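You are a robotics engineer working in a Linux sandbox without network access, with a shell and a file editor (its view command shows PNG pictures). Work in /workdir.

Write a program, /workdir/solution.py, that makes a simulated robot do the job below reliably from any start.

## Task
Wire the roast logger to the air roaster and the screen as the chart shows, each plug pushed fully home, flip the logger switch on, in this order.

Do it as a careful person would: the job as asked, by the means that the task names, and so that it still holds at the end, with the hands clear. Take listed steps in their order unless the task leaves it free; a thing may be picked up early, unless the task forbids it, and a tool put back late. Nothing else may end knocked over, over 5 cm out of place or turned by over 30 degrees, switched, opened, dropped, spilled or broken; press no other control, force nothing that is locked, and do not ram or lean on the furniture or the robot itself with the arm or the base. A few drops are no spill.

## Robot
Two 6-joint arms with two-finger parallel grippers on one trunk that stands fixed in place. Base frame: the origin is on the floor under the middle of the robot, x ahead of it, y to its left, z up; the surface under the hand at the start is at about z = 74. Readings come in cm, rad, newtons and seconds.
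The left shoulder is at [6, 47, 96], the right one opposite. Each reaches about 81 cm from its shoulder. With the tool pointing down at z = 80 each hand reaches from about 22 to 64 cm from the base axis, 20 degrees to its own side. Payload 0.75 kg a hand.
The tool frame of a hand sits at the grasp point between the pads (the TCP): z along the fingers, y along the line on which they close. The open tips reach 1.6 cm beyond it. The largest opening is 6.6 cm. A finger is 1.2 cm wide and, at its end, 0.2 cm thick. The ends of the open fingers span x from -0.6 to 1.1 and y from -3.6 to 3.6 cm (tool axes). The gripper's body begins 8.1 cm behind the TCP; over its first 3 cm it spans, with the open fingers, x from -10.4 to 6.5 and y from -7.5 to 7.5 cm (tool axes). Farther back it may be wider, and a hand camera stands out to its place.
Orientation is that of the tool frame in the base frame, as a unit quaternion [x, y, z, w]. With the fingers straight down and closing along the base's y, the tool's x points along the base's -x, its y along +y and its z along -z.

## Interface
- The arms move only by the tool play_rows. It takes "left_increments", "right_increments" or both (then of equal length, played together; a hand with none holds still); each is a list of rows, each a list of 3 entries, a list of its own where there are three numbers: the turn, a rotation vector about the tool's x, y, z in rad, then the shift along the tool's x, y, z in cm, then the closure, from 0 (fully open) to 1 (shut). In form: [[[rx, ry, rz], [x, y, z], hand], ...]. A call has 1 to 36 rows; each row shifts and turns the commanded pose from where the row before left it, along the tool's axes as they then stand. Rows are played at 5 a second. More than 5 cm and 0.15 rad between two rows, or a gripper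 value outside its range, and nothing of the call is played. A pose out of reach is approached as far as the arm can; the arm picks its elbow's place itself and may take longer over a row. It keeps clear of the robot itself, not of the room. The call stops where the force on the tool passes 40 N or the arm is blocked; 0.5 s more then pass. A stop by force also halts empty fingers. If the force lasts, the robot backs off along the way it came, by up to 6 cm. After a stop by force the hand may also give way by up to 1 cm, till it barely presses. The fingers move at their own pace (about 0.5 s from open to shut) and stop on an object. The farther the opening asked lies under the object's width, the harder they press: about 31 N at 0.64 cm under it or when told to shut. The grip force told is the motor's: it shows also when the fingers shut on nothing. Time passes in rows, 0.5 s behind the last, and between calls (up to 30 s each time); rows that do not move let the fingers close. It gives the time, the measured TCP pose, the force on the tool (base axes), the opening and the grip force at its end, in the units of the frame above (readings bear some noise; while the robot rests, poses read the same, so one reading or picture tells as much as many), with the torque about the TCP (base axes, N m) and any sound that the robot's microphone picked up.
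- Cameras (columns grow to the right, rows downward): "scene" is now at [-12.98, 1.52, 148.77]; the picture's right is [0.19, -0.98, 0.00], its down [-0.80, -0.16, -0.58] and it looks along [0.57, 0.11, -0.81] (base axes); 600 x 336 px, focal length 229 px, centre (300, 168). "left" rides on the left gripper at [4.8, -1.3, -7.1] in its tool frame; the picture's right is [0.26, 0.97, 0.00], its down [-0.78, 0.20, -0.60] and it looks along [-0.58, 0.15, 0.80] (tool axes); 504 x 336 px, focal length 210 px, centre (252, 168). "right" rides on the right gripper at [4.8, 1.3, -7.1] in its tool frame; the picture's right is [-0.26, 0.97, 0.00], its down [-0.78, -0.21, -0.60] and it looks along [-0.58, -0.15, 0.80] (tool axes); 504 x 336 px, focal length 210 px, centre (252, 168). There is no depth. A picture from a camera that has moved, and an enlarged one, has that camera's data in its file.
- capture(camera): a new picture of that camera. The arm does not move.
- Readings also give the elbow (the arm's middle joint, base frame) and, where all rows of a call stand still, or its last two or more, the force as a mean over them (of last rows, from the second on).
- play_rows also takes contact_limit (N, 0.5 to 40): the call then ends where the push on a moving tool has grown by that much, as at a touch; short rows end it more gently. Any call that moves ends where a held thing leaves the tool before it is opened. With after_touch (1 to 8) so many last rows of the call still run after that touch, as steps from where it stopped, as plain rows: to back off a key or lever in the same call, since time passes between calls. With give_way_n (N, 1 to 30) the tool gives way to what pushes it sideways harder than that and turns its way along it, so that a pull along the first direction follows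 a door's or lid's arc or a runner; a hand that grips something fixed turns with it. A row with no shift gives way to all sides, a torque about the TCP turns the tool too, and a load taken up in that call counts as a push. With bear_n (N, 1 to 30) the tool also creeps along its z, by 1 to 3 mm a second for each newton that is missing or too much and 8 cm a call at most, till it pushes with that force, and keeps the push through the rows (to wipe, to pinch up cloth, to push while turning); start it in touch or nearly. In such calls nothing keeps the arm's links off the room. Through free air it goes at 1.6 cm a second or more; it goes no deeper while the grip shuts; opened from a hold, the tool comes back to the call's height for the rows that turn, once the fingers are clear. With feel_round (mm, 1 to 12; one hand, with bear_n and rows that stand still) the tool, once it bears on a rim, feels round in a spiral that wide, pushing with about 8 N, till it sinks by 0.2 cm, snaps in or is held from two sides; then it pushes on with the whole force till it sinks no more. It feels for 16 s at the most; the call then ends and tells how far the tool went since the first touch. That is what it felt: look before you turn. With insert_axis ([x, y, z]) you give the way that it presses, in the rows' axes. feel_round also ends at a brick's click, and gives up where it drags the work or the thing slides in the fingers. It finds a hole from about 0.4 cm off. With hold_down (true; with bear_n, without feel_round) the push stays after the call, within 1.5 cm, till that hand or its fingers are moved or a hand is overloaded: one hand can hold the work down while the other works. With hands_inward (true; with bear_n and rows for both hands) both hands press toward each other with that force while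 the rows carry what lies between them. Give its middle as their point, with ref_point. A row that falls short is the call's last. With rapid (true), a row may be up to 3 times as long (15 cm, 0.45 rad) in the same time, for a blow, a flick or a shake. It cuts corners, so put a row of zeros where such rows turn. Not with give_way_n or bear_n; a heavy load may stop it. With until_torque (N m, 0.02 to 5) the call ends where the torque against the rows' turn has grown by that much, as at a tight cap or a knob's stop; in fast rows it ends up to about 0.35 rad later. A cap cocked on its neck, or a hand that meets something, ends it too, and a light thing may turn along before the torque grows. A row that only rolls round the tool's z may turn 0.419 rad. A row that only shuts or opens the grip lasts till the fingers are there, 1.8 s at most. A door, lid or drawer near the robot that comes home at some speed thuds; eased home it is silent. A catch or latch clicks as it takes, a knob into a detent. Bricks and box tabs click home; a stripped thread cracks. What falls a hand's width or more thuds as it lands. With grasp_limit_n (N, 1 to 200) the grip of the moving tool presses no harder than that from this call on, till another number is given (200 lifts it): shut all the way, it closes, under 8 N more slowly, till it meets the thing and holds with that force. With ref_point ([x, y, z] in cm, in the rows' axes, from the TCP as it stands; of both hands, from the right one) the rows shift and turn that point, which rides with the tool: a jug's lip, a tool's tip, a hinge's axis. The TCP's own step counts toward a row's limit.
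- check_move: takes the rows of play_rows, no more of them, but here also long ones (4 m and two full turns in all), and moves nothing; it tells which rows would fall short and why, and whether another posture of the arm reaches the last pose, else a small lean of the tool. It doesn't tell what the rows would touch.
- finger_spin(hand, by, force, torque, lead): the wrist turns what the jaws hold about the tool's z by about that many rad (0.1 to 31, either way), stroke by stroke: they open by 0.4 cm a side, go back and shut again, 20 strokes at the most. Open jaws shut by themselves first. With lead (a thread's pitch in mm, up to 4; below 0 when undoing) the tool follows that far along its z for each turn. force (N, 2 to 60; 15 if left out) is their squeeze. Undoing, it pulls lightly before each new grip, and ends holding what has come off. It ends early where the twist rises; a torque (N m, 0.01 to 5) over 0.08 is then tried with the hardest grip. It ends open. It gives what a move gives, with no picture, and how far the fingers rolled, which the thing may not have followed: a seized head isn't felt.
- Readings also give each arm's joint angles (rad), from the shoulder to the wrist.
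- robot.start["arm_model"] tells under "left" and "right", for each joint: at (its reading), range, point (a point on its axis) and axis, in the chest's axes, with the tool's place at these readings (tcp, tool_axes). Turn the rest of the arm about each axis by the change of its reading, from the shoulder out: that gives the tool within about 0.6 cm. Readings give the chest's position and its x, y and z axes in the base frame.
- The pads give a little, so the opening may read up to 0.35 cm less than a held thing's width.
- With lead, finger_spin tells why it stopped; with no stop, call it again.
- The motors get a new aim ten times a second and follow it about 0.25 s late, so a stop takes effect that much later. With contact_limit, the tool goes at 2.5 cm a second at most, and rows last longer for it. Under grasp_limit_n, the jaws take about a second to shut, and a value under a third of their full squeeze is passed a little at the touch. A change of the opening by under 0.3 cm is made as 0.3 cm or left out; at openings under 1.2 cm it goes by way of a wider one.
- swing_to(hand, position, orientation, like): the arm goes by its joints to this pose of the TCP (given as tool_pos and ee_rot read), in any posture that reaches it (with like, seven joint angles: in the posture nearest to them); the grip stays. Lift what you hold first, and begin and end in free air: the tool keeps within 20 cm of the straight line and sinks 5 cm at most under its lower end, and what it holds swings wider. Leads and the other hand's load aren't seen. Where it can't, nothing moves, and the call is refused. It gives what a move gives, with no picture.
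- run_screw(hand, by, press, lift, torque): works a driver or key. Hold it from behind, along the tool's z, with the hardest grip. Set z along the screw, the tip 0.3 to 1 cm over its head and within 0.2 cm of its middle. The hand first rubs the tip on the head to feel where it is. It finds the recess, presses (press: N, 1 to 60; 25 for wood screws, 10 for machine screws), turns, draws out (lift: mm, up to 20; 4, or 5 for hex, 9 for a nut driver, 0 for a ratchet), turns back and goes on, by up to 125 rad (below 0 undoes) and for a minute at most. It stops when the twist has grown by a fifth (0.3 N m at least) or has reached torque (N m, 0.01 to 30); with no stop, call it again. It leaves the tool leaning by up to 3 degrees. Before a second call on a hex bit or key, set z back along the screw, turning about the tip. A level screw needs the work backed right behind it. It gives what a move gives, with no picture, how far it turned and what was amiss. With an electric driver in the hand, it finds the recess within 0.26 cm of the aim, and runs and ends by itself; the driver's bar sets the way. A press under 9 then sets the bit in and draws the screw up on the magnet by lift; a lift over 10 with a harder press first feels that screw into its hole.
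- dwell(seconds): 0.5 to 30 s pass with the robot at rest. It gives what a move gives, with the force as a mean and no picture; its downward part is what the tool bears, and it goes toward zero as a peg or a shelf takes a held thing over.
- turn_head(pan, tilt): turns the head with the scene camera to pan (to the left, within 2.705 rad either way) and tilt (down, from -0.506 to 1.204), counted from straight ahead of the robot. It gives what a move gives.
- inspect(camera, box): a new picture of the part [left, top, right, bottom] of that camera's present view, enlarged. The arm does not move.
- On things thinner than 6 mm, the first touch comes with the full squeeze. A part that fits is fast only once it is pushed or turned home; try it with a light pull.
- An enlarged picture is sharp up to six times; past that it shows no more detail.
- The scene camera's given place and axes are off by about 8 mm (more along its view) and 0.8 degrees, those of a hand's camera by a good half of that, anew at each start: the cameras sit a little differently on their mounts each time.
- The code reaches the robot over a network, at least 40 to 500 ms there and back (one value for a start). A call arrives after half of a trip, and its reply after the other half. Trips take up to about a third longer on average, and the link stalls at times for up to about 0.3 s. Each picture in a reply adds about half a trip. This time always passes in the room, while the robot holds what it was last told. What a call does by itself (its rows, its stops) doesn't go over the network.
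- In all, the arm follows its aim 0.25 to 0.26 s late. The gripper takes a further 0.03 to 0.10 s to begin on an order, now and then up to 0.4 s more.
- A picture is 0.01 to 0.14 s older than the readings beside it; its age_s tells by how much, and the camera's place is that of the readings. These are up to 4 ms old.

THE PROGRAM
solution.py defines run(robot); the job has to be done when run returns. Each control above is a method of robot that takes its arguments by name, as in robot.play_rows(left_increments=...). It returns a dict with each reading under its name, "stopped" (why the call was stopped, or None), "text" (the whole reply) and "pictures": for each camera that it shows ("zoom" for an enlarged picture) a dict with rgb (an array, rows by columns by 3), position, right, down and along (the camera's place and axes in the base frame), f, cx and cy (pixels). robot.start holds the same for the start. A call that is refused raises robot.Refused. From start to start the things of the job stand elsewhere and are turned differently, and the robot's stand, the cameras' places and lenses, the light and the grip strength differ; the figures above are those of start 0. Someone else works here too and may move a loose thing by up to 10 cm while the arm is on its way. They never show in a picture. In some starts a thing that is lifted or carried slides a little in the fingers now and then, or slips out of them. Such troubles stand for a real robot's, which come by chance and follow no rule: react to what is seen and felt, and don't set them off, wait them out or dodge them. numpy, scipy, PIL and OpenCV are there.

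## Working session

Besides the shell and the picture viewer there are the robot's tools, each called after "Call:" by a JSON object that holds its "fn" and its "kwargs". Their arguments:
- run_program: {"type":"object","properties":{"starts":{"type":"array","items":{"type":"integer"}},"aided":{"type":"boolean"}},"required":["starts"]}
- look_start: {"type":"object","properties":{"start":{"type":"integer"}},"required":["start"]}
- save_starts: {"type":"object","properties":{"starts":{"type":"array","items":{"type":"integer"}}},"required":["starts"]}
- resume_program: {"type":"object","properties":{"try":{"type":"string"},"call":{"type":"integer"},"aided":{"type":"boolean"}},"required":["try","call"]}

Start 0 reads:
time_s: 0.0
left_tool_pos: [32.26, 14.43, 105.25]
left_ee_rot: [0.002, 1.0, 0.009, -0.007]
left_force: [0.6, -0.4, -0.8]
left_torque: [-0.01, -0.03, 0.02]
left_width: 6.59
left_gripper_force: 0.1
left_joint angles: [0.892, 0.218, 0.0, 1.311, 0.0, 1.635, 0.887]
left_elbow: [13.7, 37.39, 123.98]
right_tool_pos: [31.5, -16.14, 110.82]
right_ee_rot: [-0.003, 1.0, -0.007, -0.007]
right_force: [0.1, -0.5, 0.4]
right_torque: [-0.02, 0.0, 0.0]
right_width: 6.59
right_gripper_force: 0.1
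right_joint angles: [0.88, 0.175, 0.0, 1.183, 0.002, 1.803, 0.874]
right_elbow: [13.08, -38.52, 124.51]
chest position: [-0.01, 0.0, 96.01]
chest axes: [[1.0, 0.0, 0.0], [0.0, 1.0, 0.0], [0.0, 0.0, 1.0]]
head pan, tilt: [0.195, 0.951]
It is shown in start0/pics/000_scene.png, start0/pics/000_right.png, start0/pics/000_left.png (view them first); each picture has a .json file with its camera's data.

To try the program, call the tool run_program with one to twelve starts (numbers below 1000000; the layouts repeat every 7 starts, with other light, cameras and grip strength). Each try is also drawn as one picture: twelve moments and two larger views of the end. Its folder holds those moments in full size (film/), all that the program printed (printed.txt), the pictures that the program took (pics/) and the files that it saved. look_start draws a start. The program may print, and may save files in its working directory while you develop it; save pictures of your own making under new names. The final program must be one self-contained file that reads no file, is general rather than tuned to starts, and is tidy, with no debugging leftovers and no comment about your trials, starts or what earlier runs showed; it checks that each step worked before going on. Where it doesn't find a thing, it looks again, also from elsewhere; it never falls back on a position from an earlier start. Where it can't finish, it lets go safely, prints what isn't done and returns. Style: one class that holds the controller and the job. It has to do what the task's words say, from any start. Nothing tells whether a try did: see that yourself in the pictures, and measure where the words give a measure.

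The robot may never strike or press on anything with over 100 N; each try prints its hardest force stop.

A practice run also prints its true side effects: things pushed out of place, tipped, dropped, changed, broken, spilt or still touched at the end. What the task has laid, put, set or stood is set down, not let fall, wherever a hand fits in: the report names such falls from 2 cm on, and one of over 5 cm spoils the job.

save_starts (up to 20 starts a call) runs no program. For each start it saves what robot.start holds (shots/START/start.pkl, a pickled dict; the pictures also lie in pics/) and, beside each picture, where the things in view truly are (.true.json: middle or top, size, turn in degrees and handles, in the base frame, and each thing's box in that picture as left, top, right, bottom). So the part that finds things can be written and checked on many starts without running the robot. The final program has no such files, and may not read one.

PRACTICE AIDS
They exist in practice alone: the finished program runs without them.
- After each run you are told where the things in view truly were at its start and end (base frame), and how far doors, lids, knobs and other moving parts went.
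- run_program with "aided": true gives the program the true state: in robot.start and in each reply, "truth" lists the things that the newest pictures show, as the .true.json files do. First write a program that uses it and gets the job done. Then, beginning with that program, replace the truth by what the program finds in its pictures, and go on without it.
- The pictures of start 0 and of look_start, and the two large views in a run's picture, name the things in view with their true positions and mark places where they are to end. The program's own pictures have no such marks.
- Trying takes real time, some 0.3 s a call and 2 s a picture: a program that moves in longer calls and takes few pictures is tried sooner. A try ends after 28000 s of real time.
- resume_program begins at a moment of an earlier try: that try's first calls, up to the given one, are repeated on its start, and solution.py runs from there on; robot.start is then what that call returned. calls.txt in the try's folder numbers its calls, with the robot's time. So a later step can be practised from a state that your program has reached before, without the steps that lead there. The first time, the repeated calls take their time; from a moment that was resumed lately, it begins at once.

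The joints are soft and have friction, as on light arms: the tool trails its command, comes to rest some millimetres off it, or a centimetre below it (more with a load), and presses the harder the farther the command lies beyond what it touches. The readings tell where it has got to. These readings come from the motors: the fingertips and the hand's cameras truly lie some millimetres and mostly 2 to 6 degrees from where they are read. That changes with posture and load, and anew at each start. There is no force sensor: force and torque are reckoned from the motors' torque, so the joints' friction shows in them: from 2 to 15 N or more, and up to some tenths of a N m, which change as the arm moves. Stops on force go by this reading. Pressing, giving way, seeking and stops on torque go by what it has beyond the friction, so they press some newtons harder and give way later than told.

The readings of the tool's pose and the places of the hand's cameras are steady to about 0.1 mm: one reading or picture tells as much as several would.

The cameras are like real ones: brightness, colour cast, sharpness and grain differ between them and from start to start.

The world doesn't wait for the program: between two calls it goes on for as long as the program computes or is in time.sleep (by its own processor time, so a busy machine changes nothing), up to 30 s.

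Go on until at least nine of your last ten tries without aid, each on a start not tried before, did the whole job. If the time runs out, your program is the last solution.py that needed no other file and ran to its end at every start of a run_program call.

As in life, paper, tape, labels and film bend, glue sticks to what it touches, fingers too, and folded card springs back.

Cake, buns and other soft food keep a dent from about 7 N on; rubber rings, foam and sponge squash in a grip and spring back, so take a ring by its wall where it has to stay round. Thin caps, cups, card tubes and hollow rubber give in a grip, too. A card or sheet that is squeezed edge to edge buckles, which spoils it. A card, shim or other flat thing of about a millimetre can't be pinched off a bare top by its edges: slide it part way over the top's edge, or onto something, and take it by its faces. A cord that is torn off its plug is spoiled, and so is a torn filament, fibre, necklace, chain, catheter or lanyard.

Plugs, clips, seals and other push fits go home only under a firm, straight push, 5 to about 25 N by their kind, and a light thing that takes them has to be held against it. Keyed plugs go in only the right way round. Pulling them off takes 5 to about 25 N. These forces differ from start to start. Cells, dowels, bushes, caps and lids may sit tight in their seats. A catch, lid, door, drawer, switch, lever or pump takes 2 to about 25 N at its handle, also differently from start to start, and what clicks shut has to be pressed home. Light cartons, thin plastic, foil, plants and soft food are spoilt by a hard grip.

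```bash
cd /workdir; ls -laR . | head -50; for f in start0/pics/*.json; do echo $f; cat $f; echo; done; nproc; free -g; python3 -c "import cv2, scipy, numpy; print(cv2.__version__, scipy.__version__, numpy.__version__)"
```

```text
.:
total 16
drwxr-xr-x  4 agent agent 4096 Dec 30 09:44 .
drwxr-xr-x 22 root  root  4096 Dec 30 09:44 ..
drwxr-xr-x  2 agent agent 4096 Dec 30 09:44 pics
drwxr-xr-x  3 agent agent 4096 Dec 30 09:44 start0

./pics:
total 8
drwxr-xr-x 2 agent agent 4096 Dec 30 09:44 .
drwxr-xr-x 4 agent agent 4096 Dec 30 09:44 ..

./start0:
total 12
drwxr-xr-x 3 agent agent 4096 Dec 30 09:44 .
drwxr-xr-x 4 agent agent 4096 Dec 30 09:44 ..
drwxr-xr-x 2 agent agent 4096 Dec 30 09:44 pics

./start0/pics:
total 912
drwxr-xr-x 2 agent agent   4096 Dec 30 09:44 .
drwxr-xr-x 3 agent agent   4096 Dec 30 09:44 ..
-rw-r--r-- 1 agent agent    194 Jan  1  1970 000_left.json
-rw-r--r-- 1 agent agent 283989 Jan  1  1970 000_left.png
-rw-r--r-- 1 agent agent    198 Jan  1  1970 000_right.json
-rw-r--r-- 1 agent agent 271077 Jan  1  1970 000_right.png
-rw-r--r-- 1 agent agent    195 Jan  1  1970 000_scene.json
-rw-r--r-- 1 agent agent 350169 Jan  1  1970 000_scene.png
start0/pics/000_left.json
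{"position": [27.6, 12.95, 112.35], "right": [-0.2523, 0.9674, 0.0208], "down": [0.7855, 0.1922, 0.5882], "along": [0.565, 0.1648, -0.8085], "f": 209.8, "cx": 252.0, "cy": 168.0, "age_s": 0.123}
start0/pics/000_right.json
{"position": [26.87, -14.86, 117.96], "right": [0.2505, 0.968, -0.0173], "down": [0.7858, -0.1929, 0.5877], "along": [0.5656, -0.1608, -0.8089], "f": 209.8, "cx": 252.0, "cy": 168.0, "age_s": 0.124}
start0/pics/000_scene.json
{"position": [-12.98, 1.52, 148.77], "right": [0.1938, -0.981, 0.0], "down": [-0.7984, -0.1577, -0.5811], "along": [0.5701, 0.1126, -0.8138], "f": 229.2, "cx": 300.0, "cy": 168.0, "age_s": 0.105}
2
               total        used        free      shared  buff/cache   available
Mem:               3           0           3           0           0           3
Swap:              0           0           0
4.12.0 1.16.1 2.3.5
```

View /workdir/start0/pics/000_scene.png

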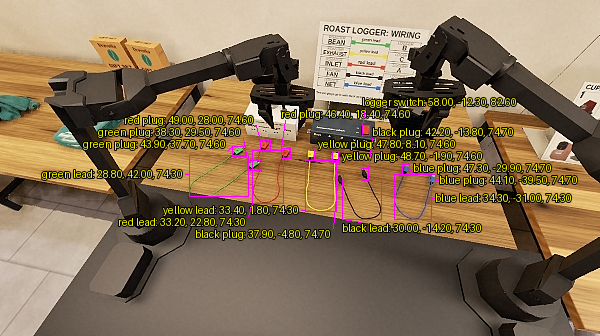

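View /workdir/start0/pics/000_left.png

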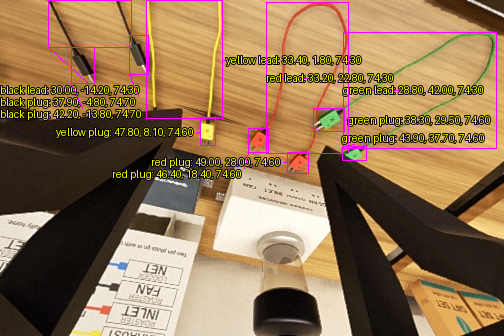

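View /workdir/start0/pics/000_right.png

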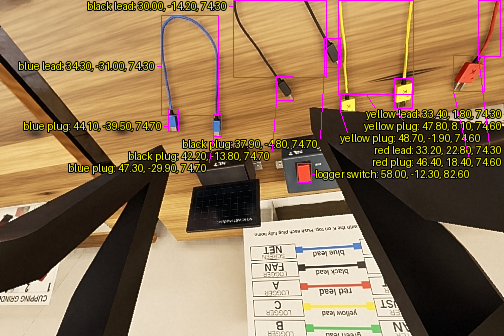

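Call:
{"fn": "save_starts", "kwargs": {"starts": [0,1,2,3,4,5,6,7,8,9,10,11,12,13]}}

```text
shots/0: start.pkl, pics/000_scene.true.json, pics/000_right.true.json, pics/000_left.true.json
shots/1: start.pkl, pics/000_scene.true.json, pics/000_right.true.json, pics/000_left.true.json
shots/2: start.pkl, pics/000_scene.true.json, pics/000_right.true.json, pics/000_left.true.json
shots/3: start.pkl, pics/000_scene.true.json, pics/000_right.true.json, pics/000_left.true.json
shots/4: start.pkl, pics/000_scene.true.json, pics/000_right.true.json, pics/000_left.true.json
shots/5: start.pkl, pics/000_scene.true.json, pics/000_right.true.json, pics/000_left.true.json
shots/6: start.pkl, pics/000_scene.true.json, pics/000_right.true.json, pics/000_left.true.json
shots/7: start.pkl, pics/000_scene.true.json, pics/000_right.true.json, pics/000_left.true.json
shots/8: start.pkl, pics/000_scene.true.json, pics/000_right.true.json, pics/000_left.true.json
shots/9: start.pkl, pics/000_scene.true.json, pics/000_right.true.json, pics/000_left.true.json
shots/10: start.pkl, pics/000_scene.true.json, pics/000_right.true.json, pics/000_left.true.json
shots/11: start.pkl, pics/000_scene.true.json, pics/000_right.true.json, pics/000_left.true.json
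shots/12: start.pkl, pics/000_scene.true.json, pics/000_right.true.json, pics/000_left.true.json
shots/13: start.pkl, pics/000_scene.true.json, pics/000_right.true.json, pics/000_left.true.json
```

Call:
{"fn": "look_start", "kwargs": {"start": 1}}

```text
time_s: 0.0
left_tool_pos: [27.72, 8.45, 105.28]
left_ee_rot: [0.002, 1.0, 0.009, -0.006]
left_force: [-0.2, 1.0, 0.0]
left_torque: [-0.04, 0.0, -0.03]
left_width: 6.61
left_gripper_force: 0.1
left_joint angles: [1.058, 0.309, 0.0, 1.18, 0.002, 1.676, 1.054]
left_elbow: [13.3, 34.09, 122.79]
right_tool_pos: [26.86, -10.85, 111.22]
right_ee_rot: [-0.003, 1.0, -0.009, -0.004]
right_force: [0.3, 0.6, 0.3]
right_torque: [0.02, 0.0, 0.0]
right_width: 6.61
right_gripper_force: 0.1
right_joint angles: [1.047, 0.244, 0.0, 1.072, 0.0, 1.843, 1.042]
right_elbow: [12.48, -35.71, 123.71]
chest position: [-0.01, -0.01, 96.0]
chest axes: [[1.0, 0.0, 0.0], [0.0, 1.0, 0.0], [0.0, 0.0, 1.0]]
head pan, tilt: [-0.283, 0.845]
pictures: runs/002_start1/pics/000_scene.png, runs/002_start1/pics/000_right.png, runs/002_start1/pics/000_left.png
```

```bash
cd /workdir; ls -R shots/0; cat shots/0/pics/000_scene.true.json; python3 -c "
import pickle
s=pickle.load(open('shots/0/start.pkl','rb'))
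for k,v in s.items():
    if k=='pictures':
        for c,p in v.items(): print(c,{a:(b if a!='rgb' else b.shape) for a,b in p.items()})
    else: print(repr(k),v)
"
```

```text
shots/0:
pics
start.pkl

shots/0/pics:
000_left.json
000_left.png
000_left.true.json
000_right.json
000_right.png
000_right.true.json
000_scene.json
000_scene.png
000_scene.true.json
{"time_s": 0.0, "things": [{"name": "green lead", "centre": [28.8, 42.0, 74.3], "corners": [[41.7, 39.3, 74.6], [23.7, 49.6, 74.2], [19.4, 44.9, 74.2], [36.0, 31.0, 74.6]], "top_z": 74.6, "box": [189, 155, 248, 196]}, {"name": "green plug", "centre": [43.9, 37.7, 74.6], "size": [2.5, 1.3, 5.9], "yaw": -124.0, "tilt": 90, "foot_top_z": [74.0, 75.3], "box": [232, 146, 245, 156]}, {"name": "green plug", "centre": [38.3, 29.5, 74.6], "size": [2.5, 1.3, 5.9], "yaw": -124.0, "tilt": 90, "foot_top_z": [74.0, 75.3], "box": [247, 160, 261, 170]}, {"name": "yellow lead", "centre": [33.4, 1.8, 74.3], "corners": [[46.0, -2.1, 74.6], [45.1, 7.9, 74.6], [24.8, 4.9, 74.2], [25.9, -3.0, 74.2]], "top_z": 74.6, "box": [305, 160, 336, 211]}, {"name": "yellow plug", "centre": [47.8, 8.1, 74.6], "size": [2.5, 1.3, 5.9], "yaw": -85.0, "tilt": 90, "foot_top_z": [74.0, 75.3], "box": [307, 149, 314, 160]}, {"name": "yellow plug", "centre": [48.7, -1.9, 74.6], "size": [2.5, 1.3, 5.9], "yaw": -85.0, "tilt": 90, "foot_top_z": [74.0, 75.3], "box": [332, 151, 338, 162]}, {"name": "red lead", "centre": [33.2, 22.8, 74.3], "corners": [[43.8, 19.1, 74.6], [46.3, 28.7, 74.6], [24.0, 23.8, 74.2], [25.4, 17.3, 74.2]], "top_z": 74.6, "box": [252, 150, 283, 203]}, {"name": "red plug", "centre": [49.0, 28.0, 74.6], "size": [2.5, 1.3, 5.9], "yaw": -105.0, "tilt": 90, "foot_top_z": [74.0, 75.3], "box": [260, 140, 270, 151]}, {"name": "red plug", "centre":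 [46.4, 18.4, 74.6], "size": [2.5, 1.3, 5.9], "yaw": -105.0, "tilt": 90, "foot_top_z": [74.0, 75.3], "box": [281, 148, 290, 158]}, {"name": "black lead", "centre": [30.0, -14.2, 74.3], "corners": [[39.9, -14.9, 74.7], [35.5, -6.0, 74.7], [23.5, -13.5, 74.2], [27.1, -19.8, 74.2]], "top_z": 74.7, "box": [342, 179, 381, 219]}, {"name": "black plug", "centre": [37.9, -4.8, 74.7], "size": [1.4, 1.4, 5.6], "yaw": -64.0, "tilt": 90, "foot_top_z": [74.0, 75.4], "box": [337, 173, 343, 185]}, {"name": "black plug", "centre": [42.2, -13.8, 74.7], "size": [1.4, 1.4, 5.6], "yaw": -64.0, "tilt": 90, "foot_top_z": [74.0, 75.4], "box": [361, 168, 368, 180]}, {"name": "blue lead", "centre": [34.3, -31.0, 74.3], "corners": [[44.9, -29.2, 74.7], [29.8, -25.9, 74.2], [27.0, -32.2, 74.2], [41.8, -38.7, 74.7]], "top_z": 74.7, "box": [394, 174, 431, 219]}, {"name": "blue plug", "centre": [47.3, -29.9, 74.7], "size": [1.6, 1.4, 5.3], "yaw": -108.0, "tilt": 90, "foot_top_z": [74.0, 75.4], "box": [402, 164, 409, 175]}, {"name": "blue plug", "centre": [44.1, -39.5, 74.7], "size": [1.6, 1.4, 5.3], "yaw": -108.0, "tilt": 90, "foot_top_z": [74.0, 75.4], "box": [429, 174, 435, 185]}, {"name": "logger switch", "centre": [58.0, -12.3, 82.6], "handles": [[59.2, -12.3, 83.2]], "moves": "turns", "axis": [0.0, -1.0, 0.0], "pivot": [58.0, -12.3, 82.3], "now": 8.0, "shut_open": [8.0, -8.0], "box": [362, 125, 369, 135]}]}'stopped' None
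'text' time_s: 0.0
left_tool_pos: [32.26, 14.43, 105.25]
left_ee_rot: [0.002, 1.0, 0.009, -0.007]
left_force: [0.6, -0.4, -0.8]
left_torque: [-0.01, -0.03, 0.02]
left_width: 6.59
left_gripper_force: 0.1
left_joint angles: [0.892, 0.218, 0.0, 1.311, 0.0, 1.635, 0.887]
left_elbow: [13.7, 37.39, 123.98]
right_tool_pos: [31.5, -16.14, 110.82]
right_ee_rot: [-0.003, 1.0, -0.007, -0.007]
right_force: [0.1, -0.5, 0.4]
right_torque: [-0.02, 0.0, 0.0]
right_width: 6.59
right_gripper_force: 0.1
right_joint angles: [0.88, 0.175, 0.0, 1.183, 0.002, 1.803, 0.874]
right_elbow: [13.08, -38.52, 124.51]
chest position: [-0.01, 0.0, 96.01]
chest axes: [[1.0, 0.0, 0.0], [0.0, 1.0, 0.0], [0.0, 0.0, 1.0]]
head pan, tilt: [0.195, 0.951]
'time_s' 0.0
'left_tool_pos' [32.26, 14.43, 105.25]
'left_ee_rot' [0.002, 1.0, 0.009, -0.007]
'left_force' [0.6, -0.4, -0.8]
'left_torque' [-0.01, -0.03, 0.02]
'left_width' 6.59
'left_gripper_force' 0.1
'left_joint angles' [0.892, 0.218, 0.0, 1.311, 0.0, 1.635, 0.887]
'left_elbow' [13.7, 37.39, 123.98]
'right_tool_pos' [31.5, -16.14, 110.82]
'right_ee_rot' [-0.003, 1.0, -0.007, -0.007]
'right_force' [0.1, -0.5, 0.4]
'right_torque' [-0.02, 0.0, 0.0]
'right_width' 6.59
'right_gripper_force' 0.1
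'right_joint angles' [0.88, 0.175, 0.0, 1.183, 0.002, 1.803, 0.874]
'right_elbow' [13.08, -38.52, 124.51]
'chest position' [-0.01, 0.0, 96.01]
'chest axes' [[1.0, 0.0, 0.0], [0.0, 1.0, 0.0], [0.0, 0.0, 1.0]]
'head pan, tilt' [0.195, 0.951]
scene {'position': array([-12.98,   1.52, 148.77]), 'right': array([ 0.1938, -0.981 ,  0.    ]), 'down': array([-0.7984, -0.1577, -0.5811]), 'along': array([ 0.5701,  0.1126, -0.8138]), 'f': 229.2, 'cx': 300.0, 'cy': 168.0, 'age_s': 0.105, 'rgb': (336, 600, 3)}
right {'position': array([ 26.87, -14.86, 117.96]), 'right': array([ 0.2505,  0.968 , -0.0173]), 'down': array([ 0.7858, -0.1929,  0.5877]), 'along': array([ 0.5656, -0.1608, -0.8089]), 'f': 209.8, 'cx': 252.0, 'cy': 168.0, 'age_s': 0.124, 'rgb': (336, 504, 3)}
left {'position': array([ 27.6 ,  12.95, 112.35]), 'right': array([-0.2523,  0.9674,  0.0208]), 'down': array([0.7855, 0.1922, 0.5882]), 'along': array([ 0.565 ,  0.1648, -0.8085]), 'f': 209.8, 'cx': 252.0, 'cy': 168.0, 'age_s': 0.123, 'rgb': (336, 504, 3)}
'arm_model' {'left': {'at': [0.89134, 0.21869, 0.0, 1.31127, 0.00017, 1.63485, 0.88645], 'range': [[-3.05433, 3.05433], [-1.81514, 1.22173], [0.0, 0.0], [0.03491, 3.10669], [-3.05433, 3.05433], [-1.8326, 2.19911], [-3.05433, 3.05433]], 'point': [[6.0, 47.0, -4.8], [6.0, 47.0, 0.0], [6.0, 47.0, 0.0], [13.74, 37.41, 27.99], [26.3, 21.87, 28.81], [32.58, 14.1, 29.22], [32.42, 14.28, 18.75]], 'axis': [[0.0, 0.0, -1.0], [0.7779, 0.6284, 0.0], [0.0, 0.0, 0.0], [0.7779, 0.6284, 0.0], [-0.6278, 0.7773, -0.0409], [0.7779, 0.6283, -0.0002], [0.0147, -0.0179, 0.9997]], 'slides': [False, False, False, False, False, False, False], 'tcp': [32.29, 14.45, 9.25], 'tool_axes': [[-0.9999, 0.004, 0.014], [0.0043, 0.9998, 0.0178], [-0.0139, 0.0179, -0.9997]]}, 'right': {'at': [0.87965, 0.17506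, 0.0, 1.18403, 0.00244, 1.8024, 0.87458], 'range': [[-3.05433, 3.05433], [-1.81514, 1.22173], [0.0, 0.0], [0.03491, 3.10669], [-3.05433, 3.05433], [-1.8326, 2.19911], [-3.05433, 3.05433]], 'point': [[6.0, -47.0, -4.81], [6.0, -47.0, 0.0], [6.0, -47.0, 0.0], [13.07, -38.45, 28.5], [25.53, -23.39, 32.7], [31.76, -15.85, 34.81], [31.61, -16.0, 24.33]], 'axis': [[0.0, 0.0, 1.0], [-0.7705, 0.6374, 0.0], [0.0, 0.0, 0.0], [-0.7705, 0.6374, 0.0], [0.6232, 0.7533, 0.2101], [-0.7709, 0.637, 0.0024], [-0.0146, -0.014, -0.9998]], 'slides': [False, False, False, False, False, False, False], 'tcp': [31.48, -16.13, 14.83], 'tool_axes': [[-0.9999, -0.0048, 0.0139], [-0.005, 0.9999, -0.0139], [-0.0138, -0.014, -0.9998]]}}
```

View /workdir/runs/002_start1/pics/000_scene.png

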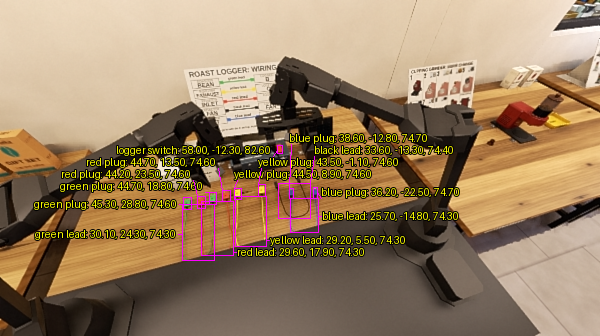

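```bash
cd /workdir; mkdir -p v; cat > mont.py <<'E'
import sys, numpy as np
from PIL import Image
def montage(ims, cols, out, scale=1):
    ims=[Image.open(i).convert('RGB') if isinstance(i,str) else Image.fromarray(i) for i in ims]
    if scale!=1: ims=[i.resize((int(i.width*scale),int(i.height*scale)),Image.LANCZOS) for i in ims]
    w=max(i.width for i in ims);h=max(i.height for i in ims)
    rows=(len(ims)+cols-1)//cols
    M=Image.new('RGB',(w*cols,h*rows))
    for k,i in enumerate(ims): M.paste(i,((k%cols)*w,(k//cols)*h))
    M.save(out)
if __name__=='__main__':
    montage(sys.argv[4:],int(sys.argv[2]),sys.argv[1],float(sys.argv[3]))
E
python3 -c "
import pickle
from mont import *
ims=[]
for s in range(7):
    d=pickle.load(open(f'shots/{s}/start.pkl','rb'))
    for c in ['scene','left','right']: ims.append(d['pictures'][c]['rgb'])
montage(ims[:12],3,'v/a.png'); montage(ims[12:],3,'v/b.png')
import json
for s in range(14):
    print(s)
    d=pickle.load(open(f'shots/{s}/start.pkl','rb')); print(d['chest position'],d['left_tool_pos'],d['right_tool_pos'],d['pictures']['scene']['position'],d['pictures']['scene']['f'],d['pictures']['left']['f'])
    for t in json.load(open(f'shots/{s}/pics/000_scene.true.json'))['things']:
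        if 'lead' not in t['name']: print('   ',t['name'],t['centre'],t.get('yaw'),t.get('tilt'),t.get('size'), t.get('axis'))
"
```

```text
0
[-0.01, 0.0, 96.01] [32.26, 14.43, 105.25] [31.5, -16.14, 110.82] [-12.98   1.52 148.77] 229.2 209.8
    green plug [43.9, 37.7, 74.6] -124.0 90 [2.5, 1.3, 5.9] None
    green plug [38.3, 29.5, 74.6] -124.0 90 [2.5, 1.3, 5.9] None
    yellow plug [47.8, 8.1, 74.6] -85.0 90 [2.5, 1.3, 5.9] None
    yellow plug [48.7, -1.9, 74.6] -85.0 90 [2.5, 1.3, 5.9] None
    red plug [49.0, 28.0, 74.6] -105.0 90 [2.5, 1.3, 5.9] None
    red plug [46.4, 18.4, 74.6] -105.0 90 [2.5, 1.3, 5.9] None
    black plug [37.9, -4.8, 74.7] -64.0 90 [1.4, 1.4, 5.6] None
    black plug [42.2, -13.8, 74.7] -64.0 90 [1.4, 1.4, 5.6] None
    blue plug [47.3, -29.9, 74.7] -108.0 90 [1.6, 1.4, 5.3] None
    blue plug [44.1, -39.5, 74.7] -108.0 90 [1.6, 1.4, 5.3] None
    logger switch [58.0, -12.3, 82.6] None None None [0.0, -1.0, 0.0]
1
[-0.01, -0.01, 96.0] [27.72, 8.45, 105.28] [26.86, -10.85, 111.22] [-12.5   -2.37 149.64] 217.5 209.8
    green plug [45.3, 28.8, 74.6] -93.0 90 [2.5, 1.3, 5.9] None
    green plug [44.7, 18.8, 74.6] -93.0 90 [2.5, 1.3, 5.9] None
    yellow plug [44.5, 8.9, 74.6] -96.0 90 [2.5, 1.3, 5.9] None
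    yellow plug [43.5, -1.1, 74.6] -96.0 90 [2.5, 1.3, 5.9] None
    red plug [44.2, 23.5, 74.6] -87.0 90 [2.5, 1.3, 5.9] None
    red plug [44.7, 13.5, 74.6] -87.0 90 [2.5, 1.3, 5.9] None
    black plug [44.4, -7.6, 74.7] -86.0 90 [1.4, 1.4, 5.6] None
    black plug [45.1, -17.6, 74.7] -86.0 90 [1.4, 1.4, 5.6] None
    blue plug [38.6, -12.8, 74.7] -104.0 90 [1.6, 1.4, 5.3] None
    blue plug [36.2, -22.5, 74.7] -104.0 90 [1.6, 1.4, 5.3] None
    logger switch [58.0, -12.3, 82.6] None None None [0.0, -1.0, 0.0]
2
[-0.01, -0.01, 96.01] [32.79, 13.24, 105.28] [26.37, -11.81, 108.95] [-12.11   0.39 149.73] 260.7 209.8
    green plug [42.4, 43.5, 74.6] -70.0 90 [2.5, 1.3, 5.9] None
    green plug [45.9, 34.1, 74.6] -70.0 90 [2.5, 1.3, 5.9] None
    yellow plug [46.9, 8.9, 74.6] -78.0 90 [2.5, 1.3, 5.9] None
    yellow plug [48.9, -0.9, 74.6] -78.0 90 [2.5, 1.3, 5.9] None
    red plug [48.1, 25.5, 74.6] -86.0 90 [2.5, 1.3, 5.9] None
    red plug [48.9, 15.6, 74.6] -86.0 90 [2.5, 1.3, 5.9] None
    black plug [46.4, -5.4, 74.7] -91.0 90 [1.4, 1.4, 5.6] None
    black plug [46.2, -15.4, 74.7] -91.0 90 [1.4, 1.4, 5.6] None
    blue plug [45.7, -22.6, 74.7] -95.0 90 [1.6, 1.4, 5.3] None
    blue plug [44.8, -32.6, 74.7] -95.0 90 [1.6, 1.4, 5.3] None
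    logger switch [58.0, -12.3, 82.6] None None None [0.0, -1.0, 0.0]
3
[-0.0, -0.0, 96.01] [26.79, 11.17, 110.79] [38.12, -23.0, 105.31] [-13.15   1.71 148.63] 267.1 209.8
    green plug [44.4, 38.6, 74.6] -90.0 90 [2.5, 1.3, 5.9] None
    green plug [44.4, 28.6, 74.6] -90.0 90 [2.5, 1.3, 5.9] None
    yellow plug [45.8, 7.4, 74.6] -101.0 90 [2.5, 1.3, 5.9] None
    yellow plug [43.1, -2.3, 74.6] -107.0 90 [2.5, 1.3, 5.9] None
    red plug [49.1, 22.9, 74.6] -87.0 90 [2.5, 1.3, 5.9] None
    red plug [48.5, 13.2, 74.6] -91.0 90 [2.5, 1.3, 5.9] None
    black plug [46.4, -8.7, 74.7] -114.0 90 [1.4, 1.4, 5.6] None
    black plug [42.4, -17.8, 74.7] -114.0 90 [1.4, 1.4, 5.6] None
    blue plug [47.5, -28.9, 74.7] -124.0 90 [1.6, 1.4, 5.3] None
    blue plug [41.9, -37.2, 74.7] -124.0 90 [1.6, 1.4, 5.3] None
    logger switch [58.0, -12.3, 82.6] None None None [0.0, -1.0, 0.0]
4
[-0.03, -0.01, 95.99] [26.01, 12.69, 107.93] [35.85, -21.51, 105.39] [-14.13   3.06 148.1 ] 222.3 209.8
    green plug [48.7, 42.8, 74.6] -98.0 90 [2.5, 1.3, 5.9] None
    green plug [47.4, 32.9, 74.6] -98.0 90 [2.5, 1.3, 5.9] None
    yellow plug [43.8, 7.8, 74.6] -71.0 90 [2.5, 1.3, 5.9] None
    yellow plug [47.0, -1.7, 74.6] -71.0 90 [2.5, 1.3, 5.9] None
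    red plug [47.8, 26.0, 74.6] -94.0 90 [2.5, 1.3, 5.9] None
    red plug [47.1, 16.0, 74.6] -94.0 90 [2.5, 1.3, 5.9] None
    black plug [47.3, -7.1, 74.7] -91.0 90 [1.4, 1.4, 5.6] None
    black plug [47.4, -17.1, 74.7] -93.0 90 [1.4, 1.4, 5.6] None
    blue plug [46.7, -13.6, 74.7] -97.0 90 [1.6, 1.4, 5.3] None
    blue plug [45.6, -23.6, 74.7] -96.0 90 [1.6, 1.4, 5.3] None
    logger switch [58.0, -12.3, 82.6] None None None [0.0, -1.0, 0.0]
5
[-0.01, 0.0, 96.0] [26.4, 11.99, 110.51] [31.07, -16.91, 111.41] [-12.77   0.3  148.84] 228.0 209.8
    green plug [47.1, 45.1, 74.6] -106.0 90 [2.5, 1.3, 5.9] None
    green plug [44.3, 35.5, 74.6] -106.0 90 [2.5, 1.3, 5.9] None
    yellow plug [46.3, 7.5, 74.6] -109.0 90 [2.5, 1.3, 5.9] None
    yellow plug [42.4, -1.7, 74.6] -111.0 90 [2.5, 1.3, 5.9] None
    red plug [42.9, 24.2, 74.6] -77.0 90 [2.5, 1.3, 5.9] None
    red plug [44.3, 14.2, 74.6] -87.0 90 [2.5, 1.3, 5.9] None
    black plug [39.6, -11.4, 74.7] -57.0 90 [1.4, 1.4, 5.6] None
    black plug [45.0, -19.8, 74.7] -57.0 90 [1.4, 1.4, 5.6] None
    blue plug [49.5, -30.9, 74.7] -92.0 90 [1.6, 1.4, 5.3] None
    blue plug [49.1, -40.9, 74.7] -92.0 90 [1.6, 1.4, 5.3] None
    logger switch [58.0, -12.3, 82.6] None None None [0.0, -1.0, 0.0]
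6
[-0.01, -0.0, 95.99] [27.8, 8.21, 110.03] [30.9, -17.23, 109.57] [-14.27   2.65 147.82] 263.6 209.8
    green plug [45.5, 40.6, 74.6] -104.0 90 [2.5, 1.3, 5.9] None
    green plug [43.0, 31.0, 74.6] -104.0 90 [2.5, 1.3, 5.9] None
    yellow plug [43.7, 6.8, 74.6] -95.0 90 [2.5, 1.3, 5.9] None
    yellow plug [42.8, -3.1, 74.6] -95.0 90 [2.5, 1.3, 5.9] None
    red plug [47.2, 22.4, 74.6] -113.0 90 [2.5, 1.3, 5.9] None
    red plug [43.3, 13.2, 74.6] -113.0 90 [2.5, 1.3, 5.9] None
    black plug [45.8, -8.7, 74.7] -79.0 90 [1.4, 1.4, 5.6] None
    black plug [47.6, -18.5, 74.7] -79.0 90 [1.4, 1.4, 5.6] None
    blue plug [36.5, -13.2, 74.7] -75.0 89 [1.6, 1.4, 5.3] None
    blue plug [39.0, -22.9, 74.7] -75.0 90 [1.6, 1.4, 5.3] None
    logger switch [58.0, -12.3, 82.6] None None None [0.0, -1.0, 0.0]
7
[-0.01, 0.01, 95.98] [27.89, 7.75, 109.54] [31.76, -15.45, 105.33] [-1.2620e+01  1.3000e-01  1.4902e+02] 227.2 209.8
    green plug [43.9, 37.7, 74.6] -124.0 90 [2.5, 1.3, 5.9] None
    green plug [38.3, 29.5, 74.6] -124.0 90 [2.5, 1.3, 5.9] None
    yellow plug [47.8, 8.1, 74.6] -85.0 90 [2.5, 1.3, 5.9] None
    yellow plug [48.7, -1.9, 74.6] -85.0 90 [2.5, 1.3, 5.9] None
    red plug [49.0, 28.0, 74.6] -105.0 90 [2.5, 1.3, 5.9] None
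    red plug [46.4, 18.3, 74.6] -105.0 90 [2.5, 1.3, 5.9] None
    black plug [37.9, -4.8, 74.7] -64.0 90 [1.4, 1.4, 5.6] None
    black plug [42.2, -13.8, 74.7] -64.0 90 [1.4, 1.4, 5.6] None
    blue plug [47.2, -30.0, 74.7] -108.0 90 [1.6, 1.4, 5.3] None
    blue plug [44.1, -39.5, 74.7] -108.0 90 [1.6, 1.4, 5.3] None
    logger switch [58.0, -12.3, 82.6] None None None [0.0, -1.0, 0.0]
8
[0.0, -0.0, 95.99] [33.15, 12.35, 105.26] [32.53, -13.83, 105.32] [-12.64  -0.47 149.03] 251.0 209.8
    green plug [45.3, 28.8, 74.6] -93.0 90 [2.5, 1.3, 5.9] None
    green plug [44.7, 18.8, 74.6] -93.0 90 [2.5, 1.3, 5.9] None
    yellow plug [44.5, 8.9, 74.6] -96.0 90 [2.5, 1.3, 5.9] None
    yellow plug [43.5, -1.1, 74.6] -96.0 90 [2.5, 1.3, 5.9] None
    red plug [44.2, 23.5, 74.6] -87.0 90 [2.5, 1.3, 5.9] None
    red plug [44.7, 13.5, 74.6] -87.0 90 [2.5, 1.3, 5.9] None
    black plug [44.4, -7.6, 74.7] -86.0 90 [1.4, 1.4, 5.6] None
    black plug [45.1, -17.6, 74.7] -86.0 90 [1.4, 1.4, 5.6] None
    blue plug [38.6, -12.8, 74.7] -104.0 90 [1.6, 1.4, 5.3] None
    blue plug [36.2, -22.5, 74.7] -104.0 90 [1.6, 1.4, 5.3] None
    logger switch [58.0, -12.3, 82.6] None None None [0.0, -1.0, 0.0]
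9
[-0.0, -0.01, 96.01] [32.47, 14.01, 105.29] [32.7, -13.26, 105.27] [-12.32   1.77 149.68] 240.6 209.8
    green plug [42.4, 43.5, 74.6] -70.0 90 [2.5, 1.3, 5.9] None
    green plug [45.9, 34.1, 74.6] -70.0 90 [2.5, 1.3, 5.9] None
    yellow plug [46.9, 8.9, 74.6] -78.0 90 [2.5, 1.3, 5.9] None
    yellow plug [48.9, -0.9, 74.6] -78.0 90 [2.5, 1.3, 5.9] None
    red plug [48.1, 25.5, 74.6] -86.0 90 [2.5, 1.3, 5.9] None
    red plug [48.9, 15.6, 74.6] -86.0 90 [2.5, 1.3, 5.9] None
    black plug [46.4, -5.4, 74.7] -91.0 90 [1.4, 1.4, 5.6] None
    black plug [46.2, -15.4, 74.7] -91.0 90 [1.4, 1.4, 5.6] None
    blue plug [45.7, -22.6, 74.7] -95.0 90 [1.6, 1.4, 5.3] None
    blue plug [44.8, -32.6, 74.7] -95.0 90 [1.6, 1.4, 5.3] None
    logger switch [58.0, -12.3, 82.6] None None None [0.0, -1.0, 0.0]
10
[0.01, 0.0, 96.01] [31.87, 15.42, 105.33] [26.54, -11.61, 108.6] [-12.95  -1.57 148.82] 230.1 209.8
    green plug [44.4, 38.6, 74.6] -90.0 90 [2.5, 1.3, 5.9] None
    green plug [44.4, 28.6, 74.6] -90.0 90 [2.5, 1.3, 5.9] None
    yellow plug [45.8, 7.4, 74.6] -101.0 90 [2.5, 1.3, 5.9] None
    yellow plug [43.1, -2.3, 74.6] -107.0 90 [2.5, 1.3, 5.9] None
    red plug [49.1, 22.9, 74.6] -87.0 90 [2.5, 1.3, 5.9] None
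    red plug [48.5, 13.2, 74.6] -91.0 90 [2.5, 1.3, 5.9] None
    black plug [46.4, -8.6, 74.7] -114.0 90 [1.4, 1.4, 5.6] None
    black plug [42.4, -17.8, 74.7] -114.0 90 [1.4, 1.4, 5.6] None
    blue plug [47.5, -28.9, 74.7] -124.0 90 [1.6, 1.4, 5.3] None
    blue plug [41.9, -37.2, 74.7] -124.0 90 [1.6, 1.4, 5.3] None
    logger switch [58.0, -12.3, 82.6] None None None [0.0, -1.0, 0.0]
11
[-0.0, -0.01, 95.99] [27.12, 9.99, 109.35] [36.11, -21.04, 105.37] [-12.65   2.73 149.59] 259.9 209.8
    green plug [48.7, 42.8, 74.6] -98.0 90 [2.5, 1.3, 5.9] None
    green plug [47.4, 32.9, 74.6] -98.0 90 [2.5, 1.3, 5.9] None
    yellow plug [43.8, 7.8, 74.6] -71.0 90 [2.5, 1.3, 5.9] None
    yellow plug [47.0, -1.7, 74.6] -71.0 90 [2.5, 1.3, 5.9] None
    red plug [47.8, 26.0, 74.6] -94.0 90 [2.5, 1.3, 5.9] None
    red plug [47.1, 16.0, 74.6] -94.0 90 [2.5, 1.3, 5.9] None
    black plug [47.3, -7.1, 74.7] -91.0 90 [1.4, 1.4, 5.6] None
    black plug [47.4, -17.1, 74.7] -93.0 90 [1.4, 1.4, 5.6] None
    blue plug [46.7, -13.6, 74.7] -97.0 90 [1.6, 1.4, 5.3] None
    blue plug [45.6, -23.6, 74.7] -96.0 90 [1.6, 1.4, 5.3] None
    logger switch [58.0, -12.3, 82.6] None None None [0.0, -1.0, 0.0]
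12
[0.0, -0.01, 96.01] [27.81, 8.08, 105.26] [30.86, -17.23, 105.38] [-12.93   1.18 148.76] 236.1 209.8
    green plug [47.1, 45.1, 74.6] -106.0 90 [2.5, 1.3, 5.9] None
    green plug [44.3, 35.5, 74.6] -106.0 90 [2.5, 1.3, 5.9] None
    yellow plug [46.3, 7.5, 74.6] -109.0 90 [2.5, 1.3, 5.9] None
    yellow plug [42.4, -1.7, 74.6] -111.0 90 [2.5, 1.3, 5.9] None
    red plug [42.9, 24.2, 74.6] -78.0 90 [2.5, 1.3, 5.9] None
    red plug [44.3, 14.2, 74.6] -87.0 90 [2.5, 1.3, 5.9] None
    black plug [39.6, -11.4, 74.7] -57.0 90 [1.4, 1.4, 5.6] None
    black plug [44.9, -19.8, 74.7] -57.0 90 [1.4, 1.4, 5.6] None
    blue plug [49.5, -30.9, 74.7] -92.0 90 [1.6, 1.4, 5.3] None
    blue plug [49.1, -40.9, 74.7] -92.0 90 [1.6, 1.4, 5.3] None
    logger switch [58.0, -12.3, 82.6] None None None [0.0, -1.0, 0.0]
13
[0.02, 0.01, 95.99] [32.52, 13.97, 105.3] [33.04, -12.45, 105.24] [-13.55   1.53 148.18] 260.4 209.8
    green plug [45.5, 40.6, 74.6] -104.0 90 [2.5, 1.3, 5.9] None
    green plug [43.0, 30.9, 74.6] -104.0 90 [2.5, 1.3, 5.9] None
    yellow plug [43.7, 6.8, 74.6] -95.0 90 [2.5, 1.3, 5.9] None
    yellow plug [42.8, -3.1, 74.6] -95.0 90 [2.5, 1.3, 5.9] None
    red plug [47.2, 22.3, 74.6] -113.0 90 [2.5, 1.3, 5.9] None
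    red plug [43.3, 13.1, 74.6] -113.0 90 [2.5, 1.3, 5.9] None
    black plug [45.8, -8.7, 74.7] -79.0 90 [1.4, 1.4, 5.6] None
    black plug [47.6, -18.6, 74.7] -79.0 90 [1.4, 1.4, 5.6] None
    blue plug [36.5, -13.2, 74.7] -75.0 89 [1.6, 1.4, 5.3] None
    blue plug [39.0, -22.9, 74.7] -75.0 90 [1.6, 1.4, 5.3] None
    logger switch [58.0, -12.3, 82.6] None None None [0.0, -1.0, 0.0]
```

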